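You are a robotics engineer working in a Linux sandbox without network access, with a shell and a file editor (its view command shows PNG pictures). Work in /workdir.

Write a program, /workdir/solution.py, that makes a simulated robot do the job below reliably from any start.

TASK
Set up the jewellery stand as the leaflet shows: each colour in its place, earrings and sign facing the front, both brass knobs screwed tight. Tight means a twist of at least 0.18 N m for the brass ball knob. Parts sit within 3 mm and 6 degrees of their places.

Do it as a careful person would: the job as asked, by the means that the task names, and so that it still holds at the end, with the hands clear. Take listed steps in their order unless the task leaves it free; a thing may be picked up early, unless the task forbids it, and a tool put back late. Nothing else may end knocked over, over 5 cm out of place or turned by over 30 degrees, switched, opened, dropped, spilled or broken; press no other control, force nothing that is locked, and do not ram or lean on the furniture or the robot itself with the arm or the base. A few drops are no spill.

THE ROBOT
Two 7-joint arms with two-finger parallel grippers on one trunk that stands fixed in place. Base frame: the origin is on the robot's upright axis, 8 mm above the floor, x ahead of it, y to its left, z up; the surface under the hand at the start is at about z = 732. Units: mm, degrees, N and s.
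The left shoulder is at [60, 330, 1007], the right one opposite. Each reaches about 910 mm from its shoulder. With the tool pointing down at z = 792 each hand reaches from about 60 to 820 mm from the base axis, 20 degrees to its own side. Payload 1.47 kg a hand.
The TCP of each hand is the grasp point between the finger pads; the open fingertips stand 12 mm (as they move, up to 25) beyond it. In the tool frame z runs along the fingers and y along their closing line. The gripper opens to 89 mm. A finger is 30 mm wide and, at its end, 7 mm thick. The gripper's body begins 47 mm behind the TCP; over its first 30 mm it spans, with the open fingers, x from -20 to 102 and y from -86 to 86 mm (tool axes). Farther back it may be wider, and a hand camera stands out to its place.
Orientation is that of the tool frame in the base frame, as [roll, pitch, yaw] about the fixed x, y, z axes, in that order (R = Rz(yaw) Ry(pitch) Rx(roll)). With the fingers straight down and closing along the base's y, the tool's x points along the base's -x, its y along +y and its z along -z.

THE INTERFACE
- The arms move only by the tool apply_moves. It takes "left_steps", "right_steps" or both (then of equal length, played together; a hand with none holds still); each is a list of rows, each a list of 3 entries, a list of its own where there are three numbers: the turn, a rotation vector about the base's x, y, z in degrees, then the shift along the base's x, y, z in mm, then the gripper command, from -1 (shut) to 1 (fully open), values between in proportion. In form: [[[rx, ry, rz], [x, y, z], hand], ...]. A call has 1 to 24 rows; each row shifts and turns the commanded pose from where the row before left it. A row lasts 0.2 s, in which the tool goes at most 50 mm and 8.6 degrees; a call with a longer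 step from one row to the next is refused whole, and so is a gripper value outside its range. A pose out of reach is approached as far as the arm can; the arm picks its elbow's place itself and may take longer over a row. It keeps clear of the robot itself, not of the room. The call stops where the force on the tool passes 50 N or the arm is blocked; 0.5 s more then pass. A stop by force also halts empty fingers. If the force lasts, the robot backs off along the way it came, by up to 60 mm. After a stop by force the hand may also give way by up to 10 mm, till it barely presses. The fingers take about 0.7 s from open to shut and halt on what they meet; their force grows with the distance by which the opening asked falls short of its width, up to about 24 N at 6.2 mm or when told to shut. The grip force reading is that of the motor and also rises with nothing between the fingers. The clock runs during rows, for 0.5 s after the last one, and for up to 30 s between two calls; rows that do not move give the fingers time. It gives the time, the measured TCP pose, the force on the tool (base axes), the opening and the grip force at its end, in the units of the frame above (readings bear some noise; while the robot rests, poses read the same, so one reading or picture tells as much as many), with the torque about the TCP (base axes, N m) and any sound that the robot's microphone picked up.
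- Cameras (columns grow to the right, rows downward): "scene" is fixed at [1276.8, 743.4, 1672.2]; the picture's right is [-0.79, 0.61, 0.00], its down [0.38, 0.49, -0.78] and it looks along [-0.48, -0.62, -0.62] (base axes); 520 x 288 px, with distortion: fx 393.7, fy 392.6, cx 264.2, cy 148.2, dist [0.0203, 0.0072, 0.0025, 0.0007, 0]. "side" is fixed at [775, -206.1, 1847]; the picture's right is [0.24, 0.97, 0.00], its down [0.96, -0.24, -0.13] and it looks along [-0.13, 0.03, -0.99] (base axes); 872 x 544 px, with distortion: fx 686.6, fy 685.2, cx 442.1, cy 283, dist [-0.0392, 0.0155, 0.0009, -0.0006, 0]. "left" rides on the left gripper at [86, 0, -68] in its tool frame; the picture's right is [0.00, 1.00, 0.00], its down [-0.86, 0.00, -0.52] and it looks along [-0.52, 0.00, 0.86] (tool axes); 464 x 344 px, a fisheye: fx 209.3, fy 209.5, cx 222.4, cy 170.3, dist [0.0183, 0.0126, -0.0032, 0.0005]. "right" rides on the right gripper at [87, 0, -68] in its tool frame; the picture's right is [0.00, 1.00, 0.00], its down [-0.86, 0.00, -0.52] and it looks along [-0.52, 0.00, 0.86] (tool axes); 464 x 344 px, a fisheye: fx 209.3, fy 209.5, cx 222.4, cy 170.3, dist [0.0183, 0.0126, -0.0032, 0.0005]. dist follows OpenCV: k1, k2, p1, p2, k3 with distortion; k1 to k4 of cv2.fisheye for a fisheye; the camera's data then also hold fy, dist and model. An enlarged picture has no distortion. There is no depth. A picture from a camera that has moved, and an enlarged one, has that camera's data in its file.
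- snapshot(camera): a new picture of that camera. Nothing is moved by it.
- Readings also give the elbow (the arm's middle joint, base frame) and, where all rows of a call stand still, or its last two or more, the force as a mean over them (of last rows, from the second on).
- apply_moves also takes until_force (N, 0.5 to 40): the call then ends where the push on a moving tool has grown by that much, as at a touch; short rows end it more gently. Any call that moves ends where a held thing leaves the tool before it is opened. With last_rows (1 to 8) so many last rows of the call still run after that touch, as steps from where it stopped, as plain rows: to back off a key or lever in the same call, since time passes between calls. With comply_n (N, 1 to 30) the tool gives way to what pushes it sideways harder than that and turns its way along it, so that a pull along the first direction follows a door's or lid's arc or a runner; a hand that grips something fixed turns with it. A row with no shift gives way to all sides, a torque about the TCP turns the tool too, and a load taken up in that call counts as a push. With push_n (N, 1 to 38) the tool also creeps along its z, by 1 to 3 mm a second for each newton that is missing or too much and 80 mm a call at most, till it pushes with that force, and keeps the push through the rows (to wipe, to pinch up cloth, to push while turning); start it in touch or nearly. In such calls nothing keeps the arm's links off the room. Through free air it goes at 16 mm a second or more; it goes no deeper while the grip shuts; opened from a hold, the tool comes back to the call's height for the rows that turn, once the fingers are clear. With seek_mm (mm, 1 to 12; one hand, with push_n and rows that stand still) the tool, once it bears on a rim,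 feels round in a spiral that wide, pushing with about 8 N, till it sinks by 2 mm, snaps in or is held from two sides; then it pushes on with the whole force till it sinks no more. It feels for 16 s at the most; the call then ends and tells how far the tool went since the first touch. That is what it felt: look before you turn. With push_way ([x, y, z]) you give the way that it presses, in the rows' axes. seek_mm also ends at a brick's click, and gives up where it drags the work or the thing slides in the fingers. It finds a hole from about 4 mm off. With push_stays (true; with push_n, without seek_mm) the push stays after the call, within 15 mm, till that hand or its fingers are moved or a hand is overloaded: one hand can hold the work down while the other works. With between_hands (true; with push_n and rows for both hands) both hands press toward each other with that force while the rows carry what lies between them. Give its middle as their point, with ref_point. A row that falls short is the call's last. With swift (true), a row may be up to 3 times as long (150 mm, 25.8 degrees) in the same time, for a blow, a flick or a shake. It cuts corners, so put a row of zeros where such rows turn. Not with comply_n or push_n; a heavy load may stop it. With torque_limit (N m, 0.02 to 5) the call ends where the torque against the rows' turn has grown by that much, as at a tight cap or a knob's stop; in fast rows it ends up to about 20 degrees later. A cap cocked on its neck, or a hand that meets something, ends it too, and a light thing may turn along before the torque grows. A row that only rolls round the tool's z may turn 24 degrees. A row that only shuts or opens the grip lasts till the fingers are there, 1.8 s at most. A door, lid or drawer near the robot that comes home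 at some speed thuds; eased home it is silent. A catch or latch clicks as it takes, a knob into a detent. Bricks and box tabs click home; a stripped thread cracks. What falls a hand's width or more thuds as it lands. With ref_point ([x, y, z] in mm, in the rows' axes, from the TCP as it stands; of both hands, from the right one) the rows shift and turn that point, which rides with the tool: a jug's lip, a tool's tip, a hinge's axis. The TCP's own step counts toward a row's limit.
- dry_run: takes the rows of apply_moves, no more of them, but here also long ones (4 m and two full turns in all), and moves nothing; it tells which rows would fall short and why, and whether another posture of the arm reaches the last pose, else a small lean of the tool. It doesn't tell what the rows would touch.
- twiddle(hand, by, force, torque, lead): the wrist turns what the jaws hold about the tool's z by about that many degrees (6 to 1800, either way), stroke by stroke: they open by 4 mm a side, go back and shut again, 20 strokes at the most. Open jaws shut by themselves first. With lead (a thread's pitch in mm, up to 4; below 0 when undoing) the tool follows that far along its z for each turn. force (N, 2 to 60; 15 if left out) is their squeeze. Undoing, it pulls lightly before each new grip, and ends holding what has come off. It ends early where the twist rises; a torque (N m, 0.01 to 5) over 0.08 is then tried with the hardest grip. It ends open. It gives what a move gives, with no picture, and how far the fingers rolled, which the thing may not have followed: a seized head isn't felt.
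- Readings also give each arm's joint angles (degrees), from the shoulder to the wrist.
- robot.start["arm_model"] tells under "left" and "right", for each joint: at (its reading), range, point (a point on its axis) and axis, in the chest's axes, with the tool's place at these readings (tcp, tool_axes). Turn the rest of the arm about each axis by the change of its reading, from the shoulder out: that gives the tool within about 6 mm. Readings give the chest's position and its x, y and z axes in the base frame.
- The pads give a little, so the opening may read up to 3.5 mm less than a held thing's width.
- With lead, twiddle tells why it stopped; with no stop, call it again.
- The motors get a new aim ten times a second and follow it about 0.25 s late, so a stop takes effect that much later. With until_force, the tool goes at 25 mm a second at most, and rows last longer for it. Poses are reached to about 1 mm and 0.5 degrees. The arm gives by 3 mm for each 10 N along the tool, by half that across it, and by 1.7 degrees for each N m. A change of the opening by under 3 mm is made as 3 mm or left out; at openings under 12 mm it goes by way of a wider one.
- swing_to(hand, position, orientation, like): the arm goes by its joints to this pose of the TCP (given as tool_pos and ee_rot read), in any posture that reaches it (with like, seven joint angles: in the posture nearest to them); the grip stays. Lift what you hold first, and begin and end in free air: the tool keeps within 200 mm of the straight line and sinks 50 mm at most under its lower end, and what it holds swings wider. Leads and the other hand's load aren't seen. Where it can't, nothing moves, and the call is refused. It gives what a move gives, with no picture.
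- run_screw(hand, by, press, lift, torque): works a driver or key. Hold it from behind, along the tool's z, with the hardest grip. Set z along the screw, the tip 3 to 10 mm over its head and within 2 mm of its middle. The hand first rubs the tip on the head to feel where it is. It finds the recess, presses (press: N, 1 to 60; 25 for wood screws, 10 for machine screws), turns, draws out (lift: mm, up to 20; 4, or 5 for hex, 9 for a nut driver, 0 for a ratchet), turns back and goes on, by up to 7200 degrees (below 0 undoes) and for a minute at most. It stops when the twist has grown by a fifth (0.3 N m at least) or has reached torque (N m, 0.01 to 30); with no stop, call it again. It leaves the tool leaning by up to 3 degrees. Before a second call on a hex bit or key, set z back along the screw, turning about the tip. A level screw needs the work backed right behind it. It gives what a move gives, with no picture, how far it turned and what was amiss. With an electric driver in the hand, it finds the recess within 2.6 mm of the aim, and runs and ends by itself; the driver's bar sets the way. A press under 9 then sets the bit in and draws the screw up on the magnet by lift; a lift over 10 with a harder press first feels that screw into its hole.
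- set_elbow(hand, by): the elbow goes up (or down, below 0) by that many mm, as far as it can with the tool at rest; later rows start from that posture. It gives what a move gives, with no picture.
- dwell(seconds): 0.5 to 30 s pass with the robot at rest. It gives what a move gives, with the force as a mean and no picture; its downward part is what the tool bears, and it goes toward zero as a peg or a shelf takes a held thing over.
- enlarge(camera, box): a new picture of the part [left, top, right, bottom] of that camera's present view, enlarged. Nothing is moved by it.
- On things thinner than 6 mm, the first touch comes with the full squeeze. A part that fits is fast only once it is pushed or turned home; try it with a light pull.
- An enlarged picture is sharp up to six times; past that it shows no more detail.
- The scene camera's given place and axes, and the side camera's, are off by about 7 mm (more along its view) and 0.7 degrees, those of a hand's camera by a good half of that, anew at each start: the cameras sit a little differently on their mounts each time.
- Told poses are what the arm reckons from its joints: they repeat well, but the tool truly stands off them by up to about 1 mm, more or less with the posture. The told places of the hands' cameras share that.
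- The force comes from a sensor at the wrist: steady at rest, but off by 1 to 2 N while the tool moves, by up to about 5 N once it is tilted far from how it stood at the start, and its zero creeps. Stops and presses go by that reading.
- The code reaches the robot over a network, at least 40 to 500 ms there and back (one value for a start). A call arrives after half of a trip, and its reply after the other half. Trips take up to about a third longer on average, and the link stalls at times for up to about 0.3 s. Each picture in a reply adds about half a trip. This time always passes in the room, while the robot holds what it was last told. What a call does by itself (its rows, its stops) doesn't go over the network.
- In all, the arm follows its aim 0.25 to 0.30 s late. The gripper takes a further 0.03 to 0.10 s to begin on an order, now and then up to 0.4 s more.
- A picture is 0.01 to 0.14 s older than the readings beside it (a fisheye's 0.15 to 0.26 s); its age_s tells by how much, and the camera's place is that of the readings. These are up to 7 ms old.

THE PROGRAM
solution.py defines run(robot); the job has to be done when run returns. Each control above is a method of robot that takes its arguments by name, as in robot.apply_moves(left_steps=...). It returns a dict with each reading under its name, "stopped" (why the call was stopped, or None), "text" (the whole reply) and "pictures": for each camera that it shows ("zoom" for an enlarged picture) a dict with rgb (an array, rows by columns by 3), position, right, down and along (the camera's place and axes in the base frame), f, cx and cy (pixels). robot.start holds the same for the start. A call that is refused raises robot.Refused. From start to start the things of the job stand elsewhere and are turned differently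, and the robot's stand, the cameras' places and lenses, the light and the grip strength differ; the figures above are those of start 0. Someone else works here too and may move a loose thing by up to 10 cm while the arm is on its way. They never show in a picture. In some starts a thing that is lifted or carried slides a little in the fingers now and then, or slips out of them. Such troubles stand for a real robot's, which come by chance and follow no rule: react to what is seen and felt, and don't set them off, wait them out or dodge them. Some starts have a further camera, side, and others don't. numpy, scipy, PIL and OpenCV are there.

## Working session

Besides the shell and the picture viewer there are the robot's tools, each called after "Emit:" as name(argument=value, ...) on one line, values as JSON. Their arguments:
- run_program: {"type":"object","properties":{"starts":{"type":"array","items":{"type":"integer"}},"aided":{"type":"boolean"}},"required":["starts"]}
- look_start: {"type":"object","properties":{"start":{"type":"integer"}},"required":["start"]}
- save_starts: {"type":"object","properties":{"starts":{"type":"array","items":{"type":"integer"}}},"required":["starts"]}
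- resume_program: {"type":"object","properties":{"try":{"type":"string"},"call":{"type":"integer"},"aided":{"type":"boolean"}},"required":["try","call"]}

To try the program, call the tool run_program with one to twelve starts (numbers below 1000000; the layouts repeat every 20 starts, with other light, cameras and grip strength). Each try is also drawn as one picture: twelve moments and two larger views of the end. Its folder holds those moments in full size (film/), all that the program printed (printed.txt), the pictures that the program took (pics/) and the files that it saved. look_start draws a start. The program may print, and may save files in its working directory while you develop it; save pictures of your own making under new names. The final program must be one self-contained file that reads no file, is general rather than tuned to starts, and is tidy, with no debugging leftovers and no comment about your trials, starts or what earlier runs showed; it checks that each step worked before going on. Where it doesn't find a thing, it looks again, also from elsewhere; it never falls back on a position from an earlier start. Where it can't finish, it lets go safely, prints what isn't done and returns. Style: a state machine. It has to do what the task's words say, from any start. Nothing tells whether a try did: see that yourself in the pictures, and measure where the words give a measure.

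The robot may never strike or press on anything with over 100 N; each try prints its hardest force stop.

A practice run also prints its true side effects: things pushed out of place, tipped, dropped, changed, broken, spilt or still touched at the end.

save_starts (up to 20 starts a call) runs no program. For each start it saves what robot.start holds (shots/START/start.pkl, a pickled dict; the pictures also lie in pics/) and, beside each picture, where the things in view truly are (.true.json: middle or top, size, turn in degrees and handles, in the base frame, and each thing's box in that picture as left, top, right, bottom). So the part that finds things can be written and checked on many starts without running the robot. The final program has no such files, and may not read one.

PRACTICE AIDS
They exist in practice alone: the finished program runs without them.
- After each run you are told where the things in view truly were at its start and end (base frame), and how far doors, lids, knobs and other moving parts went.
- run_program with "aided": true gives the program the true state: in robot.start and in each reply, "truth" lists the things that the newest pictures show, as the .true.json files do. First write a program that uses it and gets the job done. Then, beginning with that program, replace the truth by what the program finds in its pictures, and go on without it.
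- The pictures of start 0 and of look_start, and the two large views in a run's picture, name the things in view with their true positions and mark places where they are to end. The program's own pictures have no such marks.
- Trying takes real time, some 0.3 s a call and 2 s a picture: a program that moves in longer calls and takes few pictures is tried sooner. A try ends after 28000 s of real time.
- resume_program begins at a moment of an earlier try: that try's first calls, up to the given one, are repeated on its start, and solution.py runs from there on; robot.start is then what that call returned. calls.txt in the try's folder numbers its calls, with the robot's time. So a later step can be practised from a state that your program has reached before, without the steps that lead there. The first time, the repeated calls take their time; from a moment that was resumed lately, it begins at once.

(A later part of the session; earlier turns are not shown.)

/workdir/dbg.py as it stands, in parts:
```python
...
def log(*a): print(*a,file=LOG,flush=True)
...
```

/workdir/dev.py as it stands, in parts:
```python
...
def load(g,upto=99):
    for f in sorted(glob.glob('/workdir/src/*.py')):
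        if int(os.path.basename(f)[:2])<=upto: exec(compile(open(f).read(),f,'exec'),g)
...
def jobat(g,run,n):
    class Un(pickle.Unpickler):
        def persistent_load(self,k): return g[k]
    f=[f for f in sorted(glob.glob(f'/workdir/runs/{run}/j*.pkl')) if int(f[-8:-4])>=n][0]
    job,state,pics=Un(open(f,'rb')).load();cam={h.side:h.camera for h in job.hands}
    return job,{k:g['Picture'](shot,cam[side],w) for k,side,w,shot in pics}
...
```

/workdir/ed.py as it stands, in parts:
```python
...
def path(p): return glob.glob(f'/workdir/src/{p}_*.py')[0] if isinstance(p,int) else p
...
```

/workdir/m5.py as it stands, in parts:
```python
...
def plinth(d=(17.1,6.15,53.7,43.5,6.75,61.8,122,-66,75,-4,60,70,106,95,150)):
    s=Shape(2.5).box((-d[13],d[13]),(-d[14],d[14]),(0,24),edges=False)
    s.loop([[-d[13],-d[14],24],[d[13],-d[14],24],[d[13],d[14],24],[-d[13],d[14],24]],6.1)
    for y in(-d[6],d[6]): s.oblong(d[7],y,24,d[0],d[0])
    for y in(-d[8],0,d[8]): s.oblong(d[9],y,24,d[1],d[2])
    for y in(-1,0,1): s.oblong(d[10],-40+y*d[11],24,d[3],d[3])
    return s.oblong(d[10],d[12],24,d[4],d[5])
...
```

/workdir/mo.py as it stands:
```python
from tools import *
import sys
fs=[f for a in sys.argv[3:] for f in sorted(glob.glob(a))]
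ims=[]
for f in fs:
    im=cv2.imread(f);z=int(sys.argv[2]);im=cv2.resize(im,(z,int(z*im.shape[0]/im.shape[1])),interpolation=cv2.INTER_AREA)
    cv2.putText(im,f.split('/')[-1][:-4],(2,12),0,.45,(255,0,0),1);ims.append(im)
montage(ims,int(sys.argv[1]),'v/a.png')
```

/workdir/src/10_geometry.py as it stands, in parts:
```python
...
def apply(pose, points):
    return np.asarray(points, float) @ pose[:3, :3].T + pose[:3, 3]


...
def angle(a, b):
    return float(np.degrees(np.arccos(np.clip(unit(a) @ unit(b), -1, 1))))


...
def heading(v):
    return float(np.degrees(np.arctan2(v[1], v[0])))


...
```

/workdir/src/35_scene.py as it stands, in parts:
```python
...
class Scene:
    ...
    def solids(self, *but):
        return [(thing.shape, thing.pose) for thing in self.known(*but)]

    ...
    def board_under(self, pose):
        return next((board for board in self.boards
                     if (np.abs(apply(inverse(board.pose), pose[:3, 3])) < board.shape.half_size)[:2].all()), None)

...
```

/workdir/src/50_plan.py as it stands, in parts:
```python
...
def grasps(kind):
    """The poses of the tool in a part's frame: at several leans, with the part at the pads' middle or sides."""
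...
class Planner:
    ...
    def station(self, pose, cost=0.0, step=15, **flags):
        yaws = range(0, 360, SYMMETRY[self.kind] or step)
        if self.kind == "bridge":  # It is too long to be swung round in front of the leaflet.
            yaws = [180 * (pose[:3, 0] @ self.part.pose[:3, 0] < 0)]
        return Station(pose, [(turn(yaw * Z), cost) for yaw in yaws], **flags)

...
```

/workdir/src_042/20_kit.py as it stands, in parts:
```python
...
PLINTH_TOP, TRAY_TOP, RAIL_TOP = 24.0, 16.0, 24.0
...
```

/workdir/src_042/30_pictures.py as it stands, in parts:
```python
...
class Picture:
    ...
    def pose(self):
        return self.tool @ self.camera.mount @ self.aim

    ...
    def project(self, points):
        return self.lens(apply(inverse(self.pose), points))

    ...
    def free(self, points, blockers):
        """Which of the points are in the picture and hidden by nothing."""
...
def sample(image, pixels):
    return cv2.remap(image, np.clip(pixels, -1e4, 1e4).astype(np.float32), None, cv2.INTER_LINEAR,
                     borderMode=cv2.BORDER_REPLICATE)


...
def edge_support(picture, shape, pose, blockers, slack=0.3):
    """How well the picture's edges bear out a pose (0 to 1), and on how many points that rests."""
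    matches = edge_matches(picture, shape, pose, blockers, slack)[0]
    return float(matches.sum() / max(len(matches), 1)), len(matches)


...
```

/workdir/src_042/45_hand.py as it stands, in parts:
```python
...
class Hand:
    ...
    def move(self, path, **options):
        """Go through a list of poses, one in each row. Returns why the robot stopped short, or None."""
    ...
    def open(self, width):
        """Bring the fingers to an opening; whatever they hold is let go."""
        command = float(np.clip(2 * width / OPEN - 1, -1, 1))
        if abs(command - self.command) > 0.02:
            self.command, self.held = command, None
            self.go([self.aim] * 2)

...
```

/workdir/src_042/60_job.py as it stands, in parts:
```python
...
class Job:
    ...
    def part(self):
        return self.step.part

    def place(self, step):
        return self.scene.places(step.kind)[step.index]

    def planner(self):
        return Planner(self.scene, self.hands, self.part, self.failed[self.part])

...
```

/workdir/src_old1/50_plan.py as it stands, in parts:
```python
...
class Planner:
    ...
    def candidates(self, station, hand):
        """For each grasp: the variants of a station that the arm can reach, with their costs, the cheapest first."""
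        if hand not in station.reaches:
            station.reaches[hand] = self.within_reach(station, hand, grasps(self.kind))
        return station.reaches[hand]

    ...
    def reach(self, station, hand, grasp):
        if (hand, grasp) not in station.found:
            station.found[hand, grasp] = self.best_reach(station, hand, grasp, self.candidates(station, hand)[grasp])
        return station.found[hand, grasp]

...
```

```bash
cd /workdir && cat src/20_kit.py; cat m33.py m35.py ed.py r.sh
```

```text
# ---------------------------------------------------------------------------
# The kit. In each thing's own frame x is its front and z = 0 its underside.
# ---------------------------------------------------------------------------

OPEN = 88.9
NOMINAL_TABLE = 738.0
PLINTH_TOP, TRAY_TOP, RAIL_TOP = 24.0, 16.0, 24.0
POST_FLOOR, SLOT_FLOOR, POCKET_FLOOR, TRAY_POST_FLOOR, TRAY_SLOT_FLOOR = 9.5, 11.0, 18.0, 4.0, 5.0
POST_SHOULDER, POST_HEIGHT, BRIDGE_THICKNESS, PEG, COLLAR_TOP = 86.3, 106.6, 12.0, 9.0, 20.0
KNOB_WIDTH, THREAD_TURNS = 25, 6
POST_X, POST_YS = -66.0, (-122.0, 122.0)
CONE_YS = (-62.0, 0.0, 62.0)
SLOT_X, SLOT_YS = -4.0, (-75.0, 0.0, 75.0)
FRONT_X, POCKET_YS, SIGN_Y = 60.0, (-110.0, -40.0, 30.0), 106.0
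TRAY_POST_YS, TRAY_CONE_YS = (-116.0, -56.0), (5.0, 60.0, 115.0)
TRAY_SLOT_X, TRAY_SLOT_YS = -74.8, (-88.0, 0.0, 88.0)

# The leaflet's colours, from left to right as seen from the front.
LEAFLET_COLOURS = {
    "ring": ("gold", "red", "teal"),
    "card": ("pink", "blue", "yellow"),
    "pad": ("green", "purple", "orange"),
}

# Hue, its tolerance, and the range of saturation, in light that makes the trays neutral.
COLOURS = {
    "gold": (44, 14, 0.22, 1.1), "walnut": (23, 10, 0.22, 0.62), "orange": (25, 10, 0.55, 1.1),
    "yellow": (48, 12, 0.4, 1.1), "green": (132, 16, 0.3, 1.1), "teal": (176, 18, 0.1, 1.1),
    "blue": (213, 16, 0.16, 1.1), "purple": (274, 20, 0.22, 1.1), "pink": (355, 20, 0.11, 0.5),
    "red": (359, 10, 0.33, 1.1), "grey": (0, 999, -1, 0.1), "black": (0, 999, -1, 0.3),
    "cream": (0, 999, -1, 0.16),
}


def finger_tip(opening):
    """How far the fingertips stand beyond the TCP; their links swing out as they close."""
    return np.sqrt(55.0 ** 2 - (opening / 2 - 9.0) ** 2) - 29.9


@functools.lru_cache(maxsize=None)
def hand_shape(opening, whole=True):
    """The gripper in the tool frame: the whole of it, or only what its own camera sees."""
    shape, tip, half = Shape(), finger_tip(opening), opening / 2
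    knuckle = np.interp(opening, [0, 45, OPEN], [53, 73, 87])
    profile = [(15.7, -40), (15.7, -3), (14.8, -0.9), (12.7, 0)]
    for side in (-1, 1):
        shape.piece([[sign * x, side * (half + y), tip + z] for x, z in profile for sign in (-1, 1) for y in (0, 7)])
        shape.box((-7.5, 7.5), (side * (half + 6), side * (half + 14)), (tip - 40, tip - 6), edges=False)
        shape.box((-15, 15), (side * (half + 2), side * (half + 19)), (tip - 56, tip - 38), edges=False)
        shape.box((-10, 10), (side * (half + 10), side * (half + 35)), (tip - 75, tip - 50), edges=False)
        shape.box((-7, 7), (side * 30, side * knuckle), (-90, tip - 60), edges=False)
    shape.box((-24, 24), (-53, 53), (-85, -47), edges=False).box((-37, 37), (-51, 51), (-150, -85), edges=False)
    if whole:
        shape.box((-58, -30), (-20, 20), (-122, -76), edges=False).box((37, 75), (-6, 6), (-125, -88), edges=False)
        shape.box((74, 110), (-14, 14), (-96, -60), edges=False)
    return shape


def finger_shape(opening):
    """The fingers with the edges that they show to the hand camera."""
    shape, tip, half = Shape(1.0), finger_tip(opening), opening / 2 + 0.1
    for side in (-1, 1):
        shape.box((-14, 14), (side * (half + 1), side * (half + 6)), (tip - 30, tip - 2), edges=False)
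        shape.line([-15.1, side * half, tip - 32], [-15.1, side * half, tip - 4.5])
        shape.line([-12, side * half, tip - 0.8], [12, side * half, tip - 0.8])
        shape.line([15.6, side * (half + 7), tip - 18], [15.6, side * (half + 7), tip - 4.5])
        shape.line([14.7, side * (half + 2.5), tip - 0.9], [14.7, side * (half + 6.5), tip - 0.9], 0.4)
        shape.line([7.5, side * (half + 14), tip - 28], [7.5, side * (half + 14), tip - 12])
    return shape


def plinth_shape():
    shape = Shape(2.5).box((-95, 95), (-150, 150), (0, PLINTH_TOP), edges=False)
    shape.oblong(0, 0, PLINTH_TOP, 190, 300, 5.0).oblong(FRONT_X, SIGN_Y, PLINTH_TOP, 6.1, 61.1)
    for x, ys, size in ((POST_X, POST_YS, (16.5, 16.5)), (SLOT_X, SLOT_YS, (5.5, 53)), (FRONT_X, POCKET_YS, (43, 43))):
        for y in ys:
            shape.oblong(x, y, PLINTH_TOP, *size)
    return shape


def leaflet_shape():
    """The leaning sheet, with its origin in the middle of its lower edge, and the prop behind it."""
    rounding = 2 * unit([way for way in itertools.product((-1, 0, 1), repeat=3) if any(way)])
    sheet = np.vstack([rounding + [-2, y, z] for y in (-208, 208) for z in (2, 298)])
    shape = Shape(8.0).piece(apply(turn(-30 * Y), sheet))
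    shape.loop(apply(turn(-30 * Y), [[0, -210, 3], [0, 210, 3], [0, 210, 300], [0, -210, 300]]))
    return shape.piece([[x, y, z] for x, z in ((-6, 0), (-200, 0), (-200, 5), (-135, 215)) for y in (-205, 205)])


def bridge_shape():
    shape = Shape(1.2).box((-21, 21), (-140, 140), (0, BRIDGE_THICKNESS), spacing=3.0)
    for radius, ys in ((3.85, POST_YS), (4.2, CONE_YS)):
        for y in ys:
            shape.rim(radius, BRIDGE_THICKNESS, y=y)
    return shape


def knob_shape():
    shape = Shape(1.5).lathe((12.65, 0.4), (12.65, 11), (12, 12), rims=(0, 1, 2)).lathe((9, 12), (5, 14), rims=(0,))
    return shape.lathe((5, 14), (5, 17), rims=()).lathe((5, 17), (8, 20), (8, 24), (4.5, 27.2), (1, 29.5), rims=(1, 2))


def ring_shape():
    shape, outer, inner = Shape(1.5), circle(11.65, 0, 16), circle(9.35, 0, 16)
    for i in range(16):
        wall = np.array([outer[i - 1], outer[i], inner[i - 1], inner[i]])
        shape.piece(np.vstack([wall, wall + 7.6 * Z]))
    shape.rounds.append(((11.65, 0.5), (11.65, 7.5)))
    return shape.rim(11.65, 0.55).rim(11.65, 7.6).rim(9.15, 0).rim(9.15, 8.45)


def plate_shape(thickness, width, height):
    """An upright plate. Its short edges weigh more, since only they show where it ends when it is seen edge-on."""
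    shape = Shape(2.0).box((-thickness / 2, thickness / 2), (-width / 2, width / 2), (0, height))
    for y, z in itertools.product((-width / 2, width / 2), (0, height)):
        shape.line([-0.6, y, z], [0.6, y, z], 0.12)
    return shape


def card_shape():
    shape = plate_shape(2.4, 50, 64)
    for y in (-11, 11):
        shape.ball([4.75, y, 30.8], 3.5).ball([2.6, y, 45.3], 1.6)
    return shape.trimmed([4.75], (-12, -10, 10, 12), (27.4, 34.2))


def pad_shape():
    shape = Shape(2.0).box((-19.9, 19.9), (-19.9, 19.9), (0, 15.7)).rim(3.8, 18.8)
    shape.piece(np.vstack([circle(10.5, 15.7, 8), circle(9, 17.5, 8)]))
    for middle in circle(8.55, 19.5, 4):
        shape.ball(middle, 2.15)
    return shape.trimmed((-5, 0, 5), (-4, 4), [17.6])


def sign_shape():
    shape = plate_shape(3, 58, 52).loop([[1.5, -26, 17], [1.5, 26, 17], [1.5, 26, 49], [1.5, -26, 49]])
    return shape.trimmed([1.5], (-22, 0, 22), (20, 32, 46))


def frame_tray_shape():
    shape = Shape(2.5).box((-100, 100), (-150, 150), (0, TRAY_TOP), spacing=6.0)
    for y in TRAY_CONE_YS:
        shape.rim(4.6, TRAY_TOP, POST_X, y)
    for y in TRAY_POST_YS:
        shape.oblong(POST_X, y, TRAY_TOP, 16.5, 16.5)
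    for y in (-90, 90):
        shape.box((35, 89), (y - 5, y + 5), (TRAY_TOP, RAIL_TOP), edges=False)
    return shape


def jewellery_tray_shape():
    shape = Shape(4.0).box((-110, 110), (-135, 135), (0, TRAY_TOP), spacing=6.0)
    for y in TRAY_SLOT_YS:
        shape.oblong(TRAY_SLOT_X, y, TRAY_TOP, 3.4, 54.4)
    return shape


SHAPES = {
    "plinth": plinth_shape(),
    "leaflet": leaflet_shape(),
    "frame tray": frame_tray_shape(),
    "jewellery tray": jewellery_tray_shape(),
    "post": Shape(1.2).box((-6.9, 6.9), (-6.9, 6.9), (0, POST_SHOULDER), spacing=2.5)
                      .lathe((3, POST_SHOULDER), (3, POST_HEIGHT)),
    "bridge": bridge_shape(),
    "knob": knob_shape(),
    "cone": Shape(1.5).lathe((12.5, PEG), (12.5, COLLAR_TOP)).lathe((8.25, COLLAR_TOP), (3, 53))
                      .lathe((3.8, 0.5), (3.8, PEG)),
    "ring": ring_shape(),
    "card": card_shape(),
    "pad": pad_shape(),
    "sign": sign_shape(),
}
BOARDS = ("plinth", "frame tray", "jewellery tray")

# The turn about its own z after which a part looks the same; 0 for round parts.
SYMMETRY = {"post": 90, "bridge": 180, "knob": 0, "cone": 0, "ring": 0, "card": 360, "pad": 90, "sign": 360}

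# The ways in which a loose part rests: its tilt about its own y, and the turn after which that looks the same.
RESTS = {
    "post": ((0, 90), (90, 360)),
    "bridge": ((0, 180), (90, 180)),
    "knob": ((0, 0), (90, 360), (112, 360)),
    "cone": ((0, 0), (106, 360)),
    "ring": ((0, 0), (90, 180)),
    "card": ((-90, 360), (101, 360), (78, 360)),
    "pad": ((0, 90), (90, 360), (180, 90)),
    "sign": ((-90, 360), (90, 360)),
}
STANDING, SLOTTED = ("knob", "ring", "pad"), ("card", "sign")
SLOT_PLAY = 6.0  # The angle by which a card or the sign can lean in its slot.

# Where the plinth and the trays hold parts: the board, and the place in its frame.
BRIDGE_TOP = POST_FLOOR + POST_SHOULDER + BRIDGE_THICKNESS
PLACES = {
    "post": [(POST_X, y, POST_FLOOR) for y in POST_YS],
    "bridge": [(POST_X, 0, POST_FLOOR + POST_SHOULDER)],
    "knob": [(POST_X, y, BRIDGE_TOP) for y in POST_YS],
    "cone": [(POST_X, y, BRIDGE_TOP - PEG) for y in CONE_YS],
    "ring": [(POST_X, y, BRIDGE_TOP - PEG + COLLAR_TOP) for y in CONE_YS],
    "card": [(SLOT_X, y, SLOT_FLOOR) for y in SLOT_YS],
    "pad": [(FRONT_X, y, POCKET_FLOOR) for y in POCKET_YS],
    "sign": [(FRONT_X, SIGN_Y, SLOT_FLOOR)],
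}
# What each part is set on or into, how far above its place it begins to engage, and from where on it counts as home.
FITS = {"post": ("plinth", 14, 4), "bridge": ("plinth", 21, 4), "knob": ("post", 9, 6.3), "cone": ("bridge", PEG, 3.5),
        "ring": ("cone", 33, 6), "card": ("plinth", 13, 6), "pad": ("plinth", 5, 2.5), "sign": ("plinth", 13, 6)}
TRAY_SEATS = {
    "post": [(POST_X, y, TRAY_POST_FLOOR) for y in TRAY_POST_YS],
    "bridge": [(62, 0, RAIL_TOP)],
    "cone": [(POST_X, y, TRAY_TOP - PEG) for y in TRAY_CONE_YS + TRAY_POST_YS],
    "card": [(TRAY_SLOT_X, y, TRAY_SLOT_FLOOR) for y in TRAY_SLOT_YS],
    "sign": [(-12, 86, TRAY_SLOT_FLOOR)],
}
from dev import *
load(globals())
job,pics=jobat(globals(),'042_start76',44);sc=job.scene
cones=[t for t in sc.parts if t.kind=='cone']
for t in cones: print(t.middle,tilt_of(t.pose))
t=max(cones,key=lambda t:t.middle[0]);P=[pics[28],pics[30]];true=shift(524,-408,sc.table)
print('ghost',sc.rate(t,t.pose,P),[likeness(p,t.shape,t.colour,t.pose,sc.solids(t)) for p in P]);t.pose=None
true=fit(P,t.shape,true,sc.solids(t),4,.7,1);print(true[:3,3],sc.rate(t,true,P),[edge_support(p,t.shape,true,sc.solids(t),.4) for p in P])
tray=sc.tray_of('cone');ims=[]
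for p in P:
    for s,g in sc.guesses(t,p,tray.middle,250,attitudes('cone',False),70): print('%.2f'%s,apply(g,t.shape.middle),'%.0f'%tilt_of(g))
    f=Finder(p,np.array([*tray.middle[:2],sc.table+16]),280,1.0,sc.solids(t,*sc.boards));print('true',f.slide(t.shape,'grey',true,18)[0],p.camera.gains)
    im=np.uint8(np.clip(f.view.rgb[:,:,::-1],0,255)).copy()
    for px in f.spots('grey',23,70): cv2.circle(im,tuple(map(int,px)),2,(0,0,255))
    ims.append(np.hstack([im,cv2.cvtColor(np.uint8(255*f.view.tint('grey')*f.seen),cv2.COLOR_GRAY2BGR)]))
cv2.imwrite('v/a.png',np.vstack(ims))
from dev import *
load(globals())
job,pics=jobat(globals(),sys.argv[1],int(sys.argv[2]));sc=job.scene;t=job.part
P=list(pics.values())[-2:]
s,p=sc.find(t,P,t.middle,25);print(s,d(sc.plinth.pose,t.pose),d(sc.plinth.pose,p),tilt_of(p));t.pose=sc.tidied(t,p)
Pl=job.planner();print(lean_in(t,sc.seat_of('card',t.pose)))
for h in job.hands:
    c=Pl.candidates(Pl.source,h,None);print(h.side,len(c),sum(Pl.reach(Pl.source,h,g) is not None for g in c))
t0=time.time();m=Pl.first_carry(job.place(job.step))
print(time.time()-t0,m and (m.hand.side,m.cost,m.put.station.goal,m.pick.opening,tilt_of(t.pose@m.pick.variant)))
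import glob
def path(p): return glob.glob(f'/workdir/src/{p}_*.py')[0] if isinstance(p,int) else p
def sub(p,a,b):
    p=path(p);s=open(p).read();assert a in s,(p,a);open(p,'w').write(s.replace(a,b))
def between(p,a,b,new):
    p=path(p);s=open(p).read();i=s.index(a);j=s.index(b,i+1) if b else len(s);open(p,'w').write(s[:i]+new+s[j:])
#!/bin/bash
cd /workdir; export OMP_NUM_THREADS=1 OPENBLAS_NUM_THREADS=1 PYTHONPATH=/workdir:$PYTHONPATH; python3 "$@"
```

```bash
cd /workdir && grep -n "bridge" runs/042_start74/log.txt | head -60; cat runs/042_start74/printed.txt | head -30
```

```text
24:106 locate_bridge0 walnut bridge [ 879.4 -107.8  769.2] tilt 1 [-0.5 -0.3  0. ] 1s
25:106 plan_bridge0 1s
38:152 locate_bridge0 walnut bridge [ 879.6 -108.   769.2] tilt 1 [ 0.2 -0.3  0. ] 1s
39:152 plan_bridge0 right cost 3.0 DRAG [ 781.5 -135.7  755.6] lean 40/40 tilt 1 60 60 1s
41:160 drag_bridge0 0s
42:169 locate_bridge0 walnut bridge [ 837.5 -119.1  766.3] tilt 10 [57.  17.   4.8] 4s
43:169 plan_bridge0 right cost 1.3 PULL [ 797.5 -128.1  760.1] lean 36/36 tilt 10 60 60 1s
44:175 pull_bridge0 0s
45:184 locate_bridge0 walnut bridge [ 827.7 -121.7  762.1] tilt 1 [30.1  6.3 -4. ] 4s
46:184 plan_bridge0 right cost 2.2 PULL [ 751.6 -139.3  756.1] lean 32/32 tilt 1 60 60 1s
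48:190 pull_bridge0 0s
49:199 locate_bridge0 walnut bridge [ 814.6 -125.2  761.9] tilt 0 [63.  14.1 -0.2] 4s
50:199 plan_bridge0 right cost 1.6 PULL [ 761.6 -135.8  755.9] lean 28/28 tilt 0 60 60 1s
51:205 pull_bridge0 0s
52:210 locate_bridge0 walnut bridge [ 763.7 -136.5  761.6] tilt 1 [ 2.  -0.8 -0.2] 2s
53:210 plan_bridge0 right cost 1.3 PULL [ 723.9 -150.1  755.6] lean 16/16 tilt 1 60 60 1s
54:216 pull_bridge0 0s
55:221 locate_bridge0 walnut bridge [ 726.6 -146.9  761.5] tilt 0 [ 2.8  3.2 -0.1] 2s
56:221 plan_bridge0 right cost 5.8 GRASP goal lean 37/37 tilt 0 58 58 0s
57:227 grasp_bridge0 42.0 28.0 [ 0.1  0.4 -1.1] 0s
59:230 align_bridge0 SETBACK the plinth is no longer where it was
60:230 recover_bridge0 0s
62:234 set_down_bridge0 0s
63:241 locate_bridge0 walnut bridge [ 723.5 -148.9  761.6] tilt 0 [-0.5 -0.2  0.1] 3s
64:241 plan_bridge0 right cost 5.8 GRASP goal lean 37/37 tilt 0 58 58 0s
65:247 grasp_bridge0 42.0 28.0 [ 0.3  0.5 -1.1] 0s
67:250 align_bridge0 SETBACK the plinth is no longer where it was
68:250 recover_bridge0 0s
70:254 set_down_bridge0 0s
71:261 locate_bridge0 walnut bridge [ 723.9 -145.5  762. ] tilt 1 [-0.4  0.1  0.4] 3s
72:261 plan_bridge0 right cost 5.9 GRASP goal lean 37/37 tilt 0 58 58 0s
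73:267 grasp_bridge0 42.0 28.0 [ 0.1  0.4 -0.8] 0s
75:270 align_bridge0 SETBACK the plinth is no longer where it was
76:270 recover_bridge0 0s
78:274 set_down_bridge0 0s
79:281 locate_bridge0 walnut bridge [ 722.4 -148.2  761.7] tilt 0 [-0.3 -0.2 -0.3] 3s
80:281 plan_bridge0 right cost 5.6 GRASP goal lean 37/37 tilt 0 58 58 0s
81:287 grasp_bridge0 42.0 27.9 [ 0.2  0.5 -1. ] 0s
85:296 seat_bridge0 CARRY [ 0.  -0.  53.6  0.1  0.3  0.1] [ 0.   0.7 -0.9] 0s
87:299 align_bridge0 SETBACK the plinth is no longer where it was
88:299 recover_bridge0 0s
90:303 set_down_bridge0 0s
91:310 locate_bridge0 walnut bridge [ 722.5 -147.3  761.7] tilt 1 [-0.8  0.2 -0. ] 3s
92:310 plan_bridge0 right cost 6.2 GRASP goal lean 37/37 tilt 0 58 58 0s
93:316 grasp_bridge0 42.0 28.3 [ 0.3  0.3 -0.6] 0s
97:325 seat_bridge0 CARRY [-0.1 -0.4 53.4 -0.4  0.4  0.2] [ 0.4  0.6 -0.8] 0s
101:334 seat_bridge0 CARRY [-0.5 -0.  53.5 -0.   0.6 -0.3] [ 0.2  0.6 -0.8] 0s
105:343 seat_bridge0 CARRY [-0.5  0.8 53.9 -0.6  1.1 -0.2] [ 0.1  0.6 -0.5] 0s
108:348 seat_bridge0 RELEASE [ 0.2 -0.2 -0.1  1.2  0.4 -0.5] [0.2 0.3 1.6] 0s
109:   fit find_in walnut bridge 0.09 [-1.8 -1.2 -0.  -0.5 -0.   0.5]
110:351 verify_bridge0 False [-0.  0.  0.] [0. 0. 0.] lean -0.0 [('pink', 1), ('blue', 1), ('yell', 1)] 0s
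111:362 locate_bridge0 walnut bridge [657.9 182.3 784.5] tilt 90 [  5.6   8.1 -50.6] 6s
112:362 plan_bridge0 SETBACK too many attempts
113:363 finish_bridge0 0s
clearing away the gold knob: the gold knob has slipped out of the fingers
bridge 1: the plinth is no longer where it was
bridge 1: the plinth is no longer where it was
bridge 1: the plinth is no longer where it was
bridge 1: the plinth is no longer where it was
bridge 1: too many attempts
Not done: bridge 1, knob 2, knob 1, cone 3, cone 2, cone 1, ring 1, ring 2, ring 3, card 1, card 2, card 3, pad 1, pad 2, pad 3, sign 1
tilts br90 co106 ca1 ca1 ca1
real 1014 s, cpu 195 s, 394 MB
```

```bash
cd /workdir && ls runs/042_start74/o02[23]* ; python3 mo.py 2 640 'runs/042_start74/o0229*' 'runs/042_start74/o0230*'; grep -h "plan_bridge0.*GRASP" runs/03[5-8]*/log.txt runs/04*/log.txt | sort | uniq | awk '{print $3,$5,$9,$10}' | sort | uniq -c; grep -h -A3 "grasp_bridge0" runs/03[5-8]*/log.txt runs/04*/log.txt | grep -c regrip
```

```text
runs/042_start74/o0221_locate_bridge0.png
runs/042_start74/o0224_approach_bridge0.png
runs/042_start74/o0229_align_bridge0.png
runs/042_start74/o0230_align_bridge0.png
runs/042_start74/o0232_align_bridge0.png
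runs/042_start74/o0233_align_bridge0.png
runs/042_start74/o0239_locate_bridge0.png
      1 right 0.8 0/0 tilt
      1 right 0.8 1/0 tilt
      2 right 0.9 0/0 tilt
      1 right 1.7 0/0 tilt
      1 right 3.9 7/7 tilt
      1 right 4.0 17/17 tilt
      1 right 5.0 27/27 tilt
      1 right 5.6 37/37 tilt
      2 right 5.8 37/37 tilt
      1 right 5.9 37/37 tilt
      1 right 6.2 37/37 tilt
      1 right 6.7 37/37 tilt
      3 right 6.9 37/37 tilt
      1 right 7.0 37/37 tilt
      1 right 7.2 37/37 tilt
31
```

View /workdir/v/a.png

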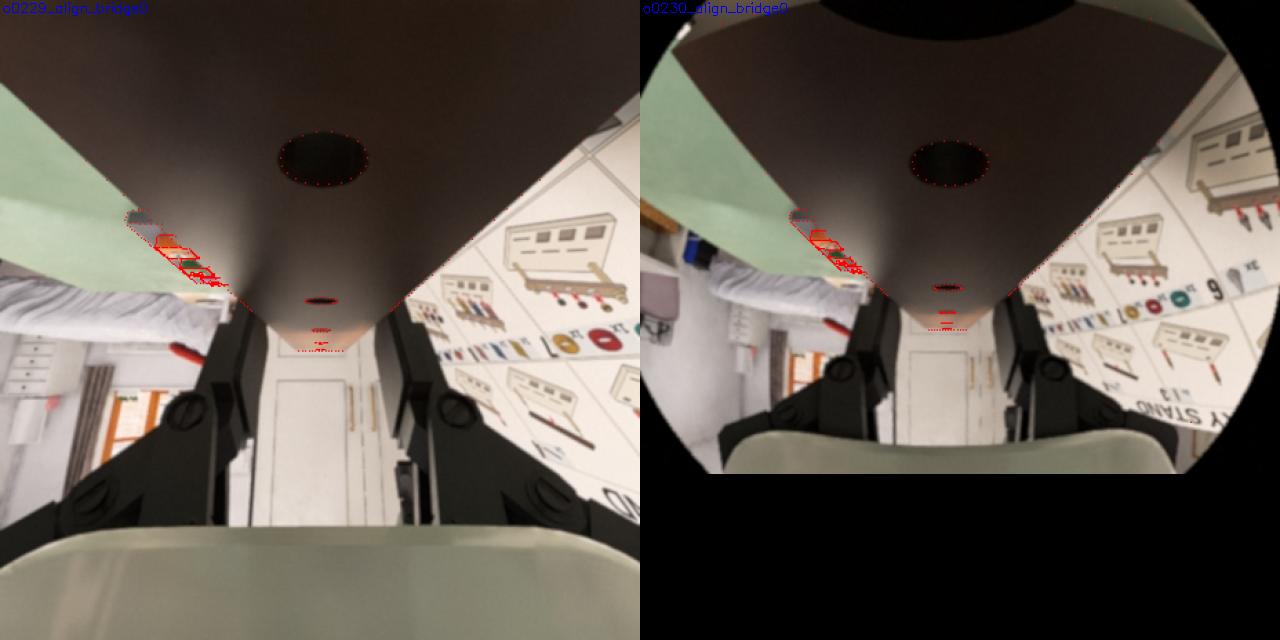

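```bash
cd /workdir && for f in runs/03[5-8]*/log.txt runs/04[0-2]*/log.txt; do echo "== $f"; awk '/plan_bridge0.*GRASP/{p=1} p{print} /verify_bridge0/{p=0}' $f | grep -E "plan_b|anchor|seat_b" | head -7 | cut -c1-170; done 2>/dev/null | grep -v "^$" | head -120
```

```text
== runs/035_start60/log.txt
== runs/035_start61/log.txt
== runs/035_start62/log.txt
== runs/035_start63/log.txt
== runs/035_start64/log.txt
== runs/035_start65/log.txt
== runs/035_start66/log.txt
== runs/035_start67/log.txt
== runs/036_start68/log.txt
== runs/036_start69/log.txt
== runs/036_start70/log.txt
== runs/036_start71/log.txt
== runs/036_start72/log.txt
== runs/036_start73/log.txt
== runs/036_start74/log.txt
== runs/036_start75/log.txt
== runs/036_start76/log.txt
== runs/036_start77/log.txt
== runs/036_start78/log.txt
== runs/036_start79/log.txt
== runs/037_start61/log.txt
== runs/037_start65/log.txt
== runs/037_start73/log.txt
== runs/037_start78/log.txt
== runs/038_start68/log.txt
198 plan_bridge0 right cost 5.0 GRASP goal lean 27/27 tilt 0 58 58 0s
210 seat_bridge0 RELEASE [ 0.2  0.7  0.1 -0.   0.   0.1] [-1.2  0.   5.1] 0s
== runs/038_start69/log.txt
86 plan_bridge0 right cost 0.8 GRASP goal lean 1/0 tilt 0 58 58 0s
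98 seat_bridge0 RELEASE [ 1.1  0.7  0.6  0.1  0.1 -0.2] [-0.8 -0.5  5.7] 0s
== runs/038_start70/log.txt
86 plan_bridge0 right cost 0.9 GRASP goal lean 0/0 tilt 0 58 58 0s
98 seat_bridge0 RELEASE [ 0.4 -0.   0.8  0.   0.   0.1] [-0.3 -0.2  5.3] 0s
== runs/038_start71/log.txt
88 plan_bridge0 right cost 1.7 GRASP goal lean 0/0 tilt 0 58 58 0s
99 seat_bridge0 RELEASE [ 0.6  0.3  0.3 -0.1  0.   0.2] [-0.3 -0.1  5.1] 0s
== runs/038_start72/log.txt
164 plan_bridge0 right cost 4.0 GRASP goal lean 17/17 tilt 0 58 58 0s
175 seat_bridge0 RELEASE [ 1.1  0.5  0.2 -0.1 -0.3  0.1] [-0.5 -0.3  5.5] 0s
== runs/038_start74/log.txt
174 plan_bridge0 right cost 6.7 GRASP goal lean 37/37 tilt 0 58 58 0s
193 plan_bridge0 right cost 6.9 GRASP goal lean 37/37 tilt 0 58 58 0s
212 plan_bridge0 right cost 6.9 GRASP goal lean 37/37 tilt 0 58 58 0s
231 plan_bridge0 right cost 6.9 GRASP goal lean 37/37 tilt 0 58 58 0s
250 plan_bridge0 right cost 7.0 GRASP goal lean 37/37 tilt 0 58 58 0s
269 plan_bridge0 right cost 7.2 GRASP goal lean 37/37 tilt 0 58 58 0s
== runs/040_start71/log.txt
== runs/041_start61/log.txt
== runs/042_start71/log.txt
88 plan_bridge0 right cost 1.7 GRASP goal lean 0/0 tilt 0 58 58 0s
99 seat_bridge0 RELEASE [ 0.9 -0.4  0.5 -0.  -0.1  0.1] [-0.2 -0.5  5.5] 0s
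== runs/042_start74/log.txt
221 plan_bridge0 right cost 5.8 GRASP goal lean 37/37 tilt 0 58 58 0s
241 plan_bridge0 right cost 5.8 GRASP goal lean 37/37 tilt 0 58 58 0s
261 plan_bridge0 right cost 5.9 GRASP goal lean 37/37 tilt 0 58 58 0s
281 plan_bridge0 right cost 5.6 GRASP goal lean 37/37 tilt 0 58 58 0s
296 seat_bridge0 CARRY [ 0.  -0.  53.6  0.1  0.3  0.1] [ 0.   0.7 -0.9] 0s
310 plan_bridge0 right cost 6.2 GRASP goal lean 37/37 tilt 0 58 58 0s
325 seat_bridge0 CARRY [-0.1 -0.4 53.4 -0.4  0.4  0.2] [ 0.4  0.6 -0.8] 0s
== runs/042_start76/log.txt
201 plan_bridge0 right cost 0.8 GRASP goal lean 0/0 tilt 0 58 58 0s
213 seat_bridge0 RELEASE [ 0.6  0.2  0.3 -0.1 -0.  -0. ] [-0.9 -1.3  4.8] 0s
== runs/042_start77/log.txt
156 plan_bridge0 right cost 3.9 GRASP goal lean 7/7 tilt 0 58 58 0s
167 seat_bridge0 RELEASE [ 0.5  0.6  0.6 -0.1 -0.1 -0. ] [-1.3 -0.2  5.7] 0s
== runs/042_start78/log.txt
87 plan_bridge0 right cost 0.9 GRASP goal lean 0/0 tilt 0 58 58 0s
98 seat_bridge0 RELEASE [ 0.9  0.3  0.3 -0.2 -0.3  0.1] [-1.5 -0.9  5.2] 0s
```

```bash
cd /workdir && cat > m36.py <<'E'
from dev import *
load(globals())
job,pics=jobat(globals(),sys.argv[1],int(sys.argv[2]));sc=job.scene;t=job.part
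print(t,t.middle,heading(t.pose[:3,0]),sc.plinth.middle,heading(sc.plinth.pose[:3,0]))
Pl=job.planner();goal=Pl.station(job.place(job.step),seat=True,goal=True)
for h in job.hands:
    a,b=Pl.candidates(Pl.source,h,None),Pl.candidates(goal,h,None);print(h.side,len(a),len(b));R=[]
    for g in grasps(t.kind):
        p,q=Pl.reach(Pl.source,h,g),Pl.reach(goal,h,g)
        if p and q: R.append((g.cost+p.cost+q.cost,p.cost,q.cost,angle(g.pose[:3,2],-Z),apply(g.pose,[86,0,-68])))
    for r in sorted(R,key=lambda r:r[0])[:14]: print('  %.1f %.1f %.1f lean %.0f'%r[:4],r[4])
E
./r.sh m36.py 042_start74 221; ./r.sh m36.py 038_start68 198;./r.sh m36.py 038_start72 164
```

```text
walnut bridge [ 726.65 -146.88  761.51] 9.14377872949802 [697.8  192.97 751.24] 12.76170844008859
left 2 104
  11.7 7.3 3.9 lean 47 [  0.    25.18 137.13]
right 86 22
  5.8 2.4 2.8 lean 37 [   0.   -145.94   31.19]
  5.8 2.3 3.0 lean 37 [   0.   -135.93   31.19]
  6.3 2.9 2.8 lean 37 [ -0.    -8.58 134.7 ]
  6.3 2.8 3.0 lean 37 [ -0.     1.44 134.7 ]
  6.3 2.8 3.1 lean 37 [ -0.    11.46 134.7 ]
  6.4 2.3 3.8 lean 37 [   0.   -125.91   31.19]
  6.5 2.7 3.3 lean 37 [ -0.    21.47 134.7 ]
  6.7 2.7 3.5 lean 37 [ -0.    31.49 134.7 ]
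  8.6 4.3 3.9 lean 47 [ -0.   -13.45 137.13]
  8.7 4.2 4.0 lean 47 [ -0.    -1.72 137.13]
  8.7 4.5 3.8 lean 47 [ -0.   -25.18 137.13]
  8.8 4.1 4.2 lean 47 [ -0.    10.01 137.13]
  8.8 4.6 3.7 lean 47 [ -0.   -36.91 137.13]
walnut bridge [ 753.68 -207.98  753.22] 7.584950278865117 [722.75 134.36 740.55] 7.621998284965304
left 0 90
right 66 33
  5.0 2.5 2.1 lean 27 [   0.   -127.52   50.22]
  5.0 2.6 1.9 lean 27 [   0.   -136.5    50.22]
  5.0 2.5 2.3 lean 27 [   0.   -118.54   50.22]
  5.2 2.8 2.0 lean 27 [ -0.    34.71 128.31]
  5.2 2.9 1.9 lean 27 [ -0.    25.73 128.31]
  5.2 3.0 1.7 lean 27 [ -0.    16.75 128.31]
  5.2 2.4 2.5 lean 27 [   0.   -109.56   50.22]
  5.4 2.7 2.2 lean 27 [ -0.    43.69 128.31]
  5.5 2.3 2.7 lean 27 [   0.   -100.59   50.22]
  5.6 2.7 2.4 lean 27 [ -0.    52.67 128.31]
  7.1 4.2 2.5 lean 37 [ -0.    21.47 134.7 ]
  7.1 4.0 2.6 lean 37 [ -0.    31.49 134.7 ]
walnut bridge [ 764.82 -215.    757.72] 4.912294272883766 [730.98 105.79 747.51] 0.38063897246890666
left 0 90
right 48 38
  4.0 2.3 1.3 lean 17 [ -0.    39.22 118.15]
  4.1 2.3 1.5 lean 17 [ -0.    47.58 118.15]
  4.3 2.3 1.8 lean 17 [ -0.    55.95 118.15]
  4.3 2.1 1.8 lean 17 [   0.   -125.27   67.87]
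  4.4 2.1 2.0 lean 17 [   0.   -116.9    67.87]
  4.6 2.1 2.3 lean 17 [   0.   -108.54   67.87]
  4.8 2.8 1.6 lean 27 [   0.   -118.54   50.22]
  4.8 3.1 1.3 lean 27 [ -0.    34.71 128.31]
  4.8 2.9 1.5 lean 27 [   0.   -127.52   50.22]
  4.9 3.2 1.3 lean 27 [ -0.    25.73 128.31]
  4.9 3.1 1.5 lean 27 [ -0.    43.69 128.31]
  4.9 2.8 1.8 lean 27 [   0.   -109.56   50.22]
  5.1 3.0 1.6 lean 27 [ -0.    52.67 128.31]
  5.1 2.7 2.0 lean 27 [   0.   -100.59   50.22]
```

```bash
cd /workdir && cat > m37.py <<'E'
import re,glob,collections,numpy as np
R=collections.defaultdict(list)
for f in glob.glob('runs/0[34]*/log.txt'):
    for l in open(f):
        m=re.match(r'(\d+) seat_([a-z]+)\S* (\w+) \[(.*?)\] \[(.*?)\]',l)
        if m and m[3]=='RELEASE':
            dd=np.array(m[4].split(),float);F=np.array(m[5].split(),float);R[m[2]].append((dd[2],F[2],np.hypot(*dd[:2])))
            if F[2]<3.5 or dd[2]<-1.5: print(f,l.strip())
for k,v in R.items(): print(k,len(v),np.percentile(np.array(v),[0,5,50,95,100],axis=0).T.round(1).tolist())
E
python3 m37.py | tail -40
cat > m38.py <<'E'
from dev import *
load(globals())
for run in sys.argv[1:]:
  out=[]
  for f in sorted(glob.glob(f'runs/{run}/o*_align_*.png'))[1::2]:
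    n=int(os.path.basename(f)[1:5]);job,pics=jobat(globals(),run,n);sc=job.scene
    b=sc.board_under(job.move.put.station.pose)
    if b is None: continue
    P=list(pics.values())[-2:]
    out.append('%s%s:'%(job.part.kind[:2],'' if b is sc.plinth else '*')+'/'.join('%.0f,%d'%(100*s,c) for s,c in [edge_support(p,b.shape,b.pose,sc.solids(b)) for p in P]))
  print(run,' '.join(out))
E
./r.sh m38.py 042_start74 038_start68 042_start78 038_start72
```

```text
runs/036_start78/log.txt 742 seat_card0 RELEASE [ 0.7 -0.8 -3.3  0.3 -0.1  0.3] [ 0.1 -1.1  5.6] 0s
runs/038_start68/log.txt 84 seat_post1 RELEASE [-0.9  0.1 -1.6 -0.2  0.1  0.1] [-2.3 -1.   5.4] 0s
runs/042_start74/log.txt 348 seat_bridge0 RELEASE [ 0.2 -0.2 -0.1  1.2  0.4 -0.5] [0.2 0.3 1.6] 0s
runs/033_start51/log.txt 57 seat_card2 RELEASE [ 0.6 -0.2 -1.7 -0.3  0.   0. ] [0.  0.6 6. ] 0s
runs/033_start51/log.txt 79 seat_card1 RELEASE [ 0.3  0.1 -1.8 -0.2 -0.2  0.2] [ 0.2 -0.6  6.9] 0s
runs/033_start51/log.txt 116 seat_card0 RELEASE [ 0.7 -0.4 -1.7  0.2 -0.  -0.2] [0.  0.3 5.3] 0s
runs/033_start51/log.txt 261 seat_sign0 RELEASE [ 1.  -0.2 -1.6 -0.1  0.2  0.1] [-0.3 -0.3  5.8] 0s
runs/035_start66/log.txt 558 seat_ring0 RELEASE [ 0.5  0.3  2.  -0.  -0.1  0.2] [0.2 0.9 1. ] 0s
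runs/035_start66/log.txt 577 seat_ring1 RELEASE [ 1.1  0.   3.1  0.1  0.  -0.2] [0.2 0.9 0.9] 0s
runs/035_start66/log.txt 596 seat_ring2 RELEASE [ 0.7  0.3  4.2 -0.3  0.1  0. ] [0.1 0.8 1. ] 0s
runs/035_start62/log.txt 77 seat_post0 RELEASE [-1.   0.4 -2.  -0.3  0.5 -0.1] [-0.4 -0.3  4.6] 0s
runs/035_start62/log.txt 475 seat_ring1 RELEASE [ 0.1 -0.9  3.9 -0.2 -0.   0.1] [-0.5 -1.4  1.5] 0s
runs/033_start56/log.txt 86 seat_card1 RELEASE [ 0.4  0.3 -2.5 -0.1 -0.2 -0.1] [-0.6  1.9  6.8] 0s
runs/033_start56/log.txt 200 seat_sign0 RELEASE [-0.3 -0.1 -1.7 -0.3  0.2 -0.1] [-0.1  0.9  5.7] 0s
runs/042_start71/log.txt 722 seat_sign0 RELEASE [ 0.5 -0.2  1.5 -0.3 -1.4 -0.1] [-5.4  1.7  1.2] 0s
post 53 [[-2.0, -1.3, 0.0, 0.8, 1.2], [4.2, 4.3, 5.1, 6.0, 7.0], [0.0, 0.1, 0.4, 0.9, 1.2]]
bridge 22 [[-0.4, -0.2, 0.3, 0.8, 1.1], [1.6, 4.2, 5.1, 5.7, 5.7], [0.2, 0.3, 0.8, 1.3, 1.3]]
knob 42 [[4.0, 4.6, 5.8, 6.6, 9.1], [4.2, 4.5, 5.4, 6.1, 6.3], [0.4, 0.6, 1.1, 1.7, 1.7]]
cone 60 [[-0.7, -0.4, 0.3, 0.8, 2.0], [4.5, 5.1, 5.9, 6.5, 6.9], [0.0, 0.2, 0.6, 1.1, 1.2]]
ring 61 [[-1.3, -0.3, 0.6, 2.0, 4.2], [0.9, 1.5, 5.9, 6.6, 6.9], [0.1, 0.3, 0.7, 1.1, 1.6]]
card 78 [[-3.3, -1.7, -0.1, 0.7, 3.5], [4.6, 5.0, 6.0, 6.8, 7.1], [0.3, 0.4, 0.9, 1.7, 2.4]]
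pad 76 [[-0.3, 0.2, 1.0, 1.8, 2.2], [4.4, 4.8, 5.8, 7.0, 7.9], [0.0, 0.1, 0.5, 1.4, 1.8]]
sign 24 [[-1.7, -1.5, -0.1, 1.3, 9.5], [1.2, 4.6, 5.6, 6.7, 7.0], [0.1, 0.2, 0.5, 1.0, 1.7]]
042_start74 po:92,109/89,494 po:82,110/93,449 po:90,111/90,475 br*:0,0/0,0 br*:74,28/76,41 br*:0,0/0,0 br*:75,28/74,41 br*:0,0/0,0 br*:80,27/74,40 br:93,34/91,48 br*:0,0/0,0 br*:79,28/76,41 br:94,35/93,47 br:95,34/97,46 br:94,35/93,47 br:94,34/93,47
038_start68 po:80,111/94,525 po:85,112/93,548 po:84,112/96,505 br:98,213/93,275 kn:78,51/91,519 kn:75,20/95,408 co:80,63/98,512 co:74,33/90,525 co:0,0/95,506 ri:0,0/96,440 ri:0,0/96,457 ri:0,0/95,428 ca:86,184/82,337 ca:85,206/86,416 ca:79,165/85,346 pa:80,83/86,386 pa:86,113/87,324 pa:83,108/89,326 si:84,147/82,375
042_start78 po:77,110/96,484 po:78,110/96,456 br:97,405/92,456 kn:61,20/97,540 kn:61,7/96,344 co:0,0/96,523 co:69,63/94,414 co:81,21/96,367 ri:0,0/95,516 ri:0,0/94,488 ri:75,6/93,369 ca:79,168/83,378 ca:83,170/88,375
038_start72 po:89,112/95,225 po:80,110/95,430 br:98,403/93,402 kn:80,18/95,348 kn*:95,1/83,95 kn:49,10/97,301 co:84,71/97,507 co:0,0/97,385 co*:59,104/70,183 co:63,19/96,412 ri:0,0/97,497 ri:0,0/96,447 ri:0,0/97,397 ca:82,167/90,313 ca:82,175/88,391 ca:72,169/88,328 pa:67,84/93,377 pa:81,120/89,358 pa:82,107/88,316 si:84,145/85,380
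```

```bash
cd /workdir && cat > m39.py <<'E'
from dev import *
load(globals())
for run in sys.argv[1:]:
    n=int(open(f'runs/{run}/log.txt').read().split('survey')[0].split('\n')[-1]);job,pics=jobat(globals(),run,n);sc=job.scene
    grid=list(itertools.product(range(-90, 91, 10), range(-120, 121, 10), [TRAY_TOP]))
    for h in job.hands:
        print(run,h.side,h.camera.gains);A=[]
        for k,p in pics.items():
            if p.camera is not h.camera: continue
            for tray in sc.boards[1:]:
                pts=apply(tray.pose,grid);pts=pts[p.free(pts,sc.solids(tray))]
                if len(pts)<40: continue
                c=sample(p.rgb,p.project(pts)[None])[0];g=np.median(c,axis=0);A.append(c)
                o=c[c.sum(1)>=np.percentile(c.sum(1),70)];b=np.median(o,axis=0)
                print('   ',k,tray.kind[:3],len(pts),g.round(),g[1]/g,b.round(),b[1]/b)
        c=np.vstack(A);print('  pooled',np.median(c[:,1:2]/np.maximum(c,1),axis=0))
E
./r.sh m39.py 042_start76 042_start78
```

```text
042_start76 left [0.98 1.   1.01]
    11 jew 397 [91. 90. 91.] [0.98 1.   0.99] [98. 97. 98.] [0.99 1.   0.99]
    12 fra 304 [163. 160. 161.] [0.98 1.   0.99] [168. 165. 165.] [0.98 1.   1.  ]
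    12 jew 403 [122. 120. 119.] [0.98 1.   1.  ] [130. 128. 128.] [0.98 1.   1.  ]
    14 fra 322 [191. 188. 187.] [0.98 1.   1.01] [195. 192. 191.] [0.98 1.   1.  ]
    14 jew 367 [137. 135. 134.] [0.98 1.   1.  ] [145. 143. 143.] [0.98 1.   1.  ]
    33 jew 381 [96. 94. 94.] [0.98 1.   0.99] [105. 102. 102.] [0.97 1.   1.01]
    35 jew 369 [116. 114. 115.] [0.98 1.   0.99] [124. 122. 123.] [0.98 1.   1.  ]
    37 fra 61 [111. 109. 110.] [0.98 1.   0.99] [113. 111. 112.] [0.98 1.   0.99]
    39 fra 54 [121. 120. 120.] [0.99 1.   1.  ] [123. 122. 122.] [0.99 1.   1.  ]
  pooled [0.98 1.   1.  ]
042_start76 right [0.92 1.   1.01]
    22 fra 344 [127. 129. 134.] [1.01 1.   0.96] [154. 155. 159.] [1.01 1.   0.98]
    23 fra 353 [142. 142. 149.] [1.   1.   0.96] [171. 168. 172.] [0.98 1.   0.97]
    23 jew 217 [137. 138. 145.] [1.01 1.   0.96] [141. 145. 152.] [1.03 1.   0.95]
    25 fra 329 [138. 140. 145.] [1.01 1.   0.96] [157. 158. 165.] [1.01 1.   0.96]
    25 jew 360 [126. 127. 132.] [1.01 1.   0.96] [132. 134. 141.] [1.01 1.   0.95]
    28 fra 324 [ 93.  95. 100.] [1.02 1.   0.95] [136. 138. 144.] [1.01 1.   0.96]
    30 fra 326 [159. 162. 171.] [1.02 1.   0.95] [164. 167. 176.] [1.02 1.   0.95]
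    42 jew 80 [78. 80. 85.] [1.03 1.   0.95] [89. 92. 97.] [1.03 1.   0.95]
    44 jew 58 [105. 106. 112.] [1.01 1.   0.95] [109. 112. 118.] [1.02 1.   0.94]
  pooled [1.02 1.   0.95]
042_start78 left [0.99 1.   0.98]
    11 jew 333 [120. 120. 123.] [1.   1.   0.98] [127. 127. 130.] [1.   1.   0.97]
    12 fra 94 [145. 144. 148.] [0.99 1.   0.97] [149. 148. 152.] [1.   1.   0.97]
    12 jew 392 [108. 108. 110.] [0.99 1.   0.98] [115. 115. 118.] [1.   1.   0.98]
    14 fra 291 [165. 163. 167.] [0.99 1.   0.98] [170. 169. 172.] [0.99 1.   0.98]
    14 jew 382 [123. 122. 126.] [1.   1.   0.97] [130. 130. 134.] [1.   1.   0.97]
    33 jew 386 [100.  99. 102.] [0.99 1.   0.98] [108. 107. 109.] [0.99 1.   0.98]
    35 jew 367 [110. 110. 112.] [0.99 1.   0.98] [117. 117. 120.] [1.   1.   0.97]
    37 jew 124 [90. 90. 93.] [1.   1.   0.97] [94. 94. 98.] [1.   1.   0.97]
    39 fra 162 [123. 122. 126.] [1.   1.   0.97] [127. 127. 131.] [0.99 1.   0.97]
  pooled [1.   1.   0.97]
042_start78 right [0.93 1.   1.02]
    22 fra 337 [151. 147. 147.] [0.97 1.   1.  ] [158. 152. 153.] [0.96 1.   1.  ]
    23 fra 337 [149. 144. 144.] [0.96 1.   1.  ] [156. 150. 151.] [0.96 1.   1.  ]
    23 jew 379 [109. 105. 104.] [0.96 1.   1.01] [116. 112. 112.] [0.97 1.   1.  ]
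    25 fra 247 [145. 140. 140.] [0.96 1.   1.  ] [151. 146. 146.] [0.97 1.   0.99]
    25 jew 369 [119. 114. 114.] [0.96 1.   1.  ] [126. 122. 122.] [0.97 1.   1.  ]
    28 fra 316 [121. 117. 116.] [0.96 1.   1.  ] [149. 144. 145.] [0.97 1.   1.  ]
    30 fra 319 [139. 135. 135.] [0.97 1.   0.99] [145. 140. 141.] [0.96 1.   1.  ]
    42 jew 76 [52. 51. 50.] [0.97 1.   1.  ] [66. 62. 63.] [0.93 1.   0.98]
    44 jew 96 [97. 94. 94.] [0.97 1.   0.99] [101.  97.  98.] [0.97 1.   0.99]
  pooled [0.96 1.   1.  ]
```

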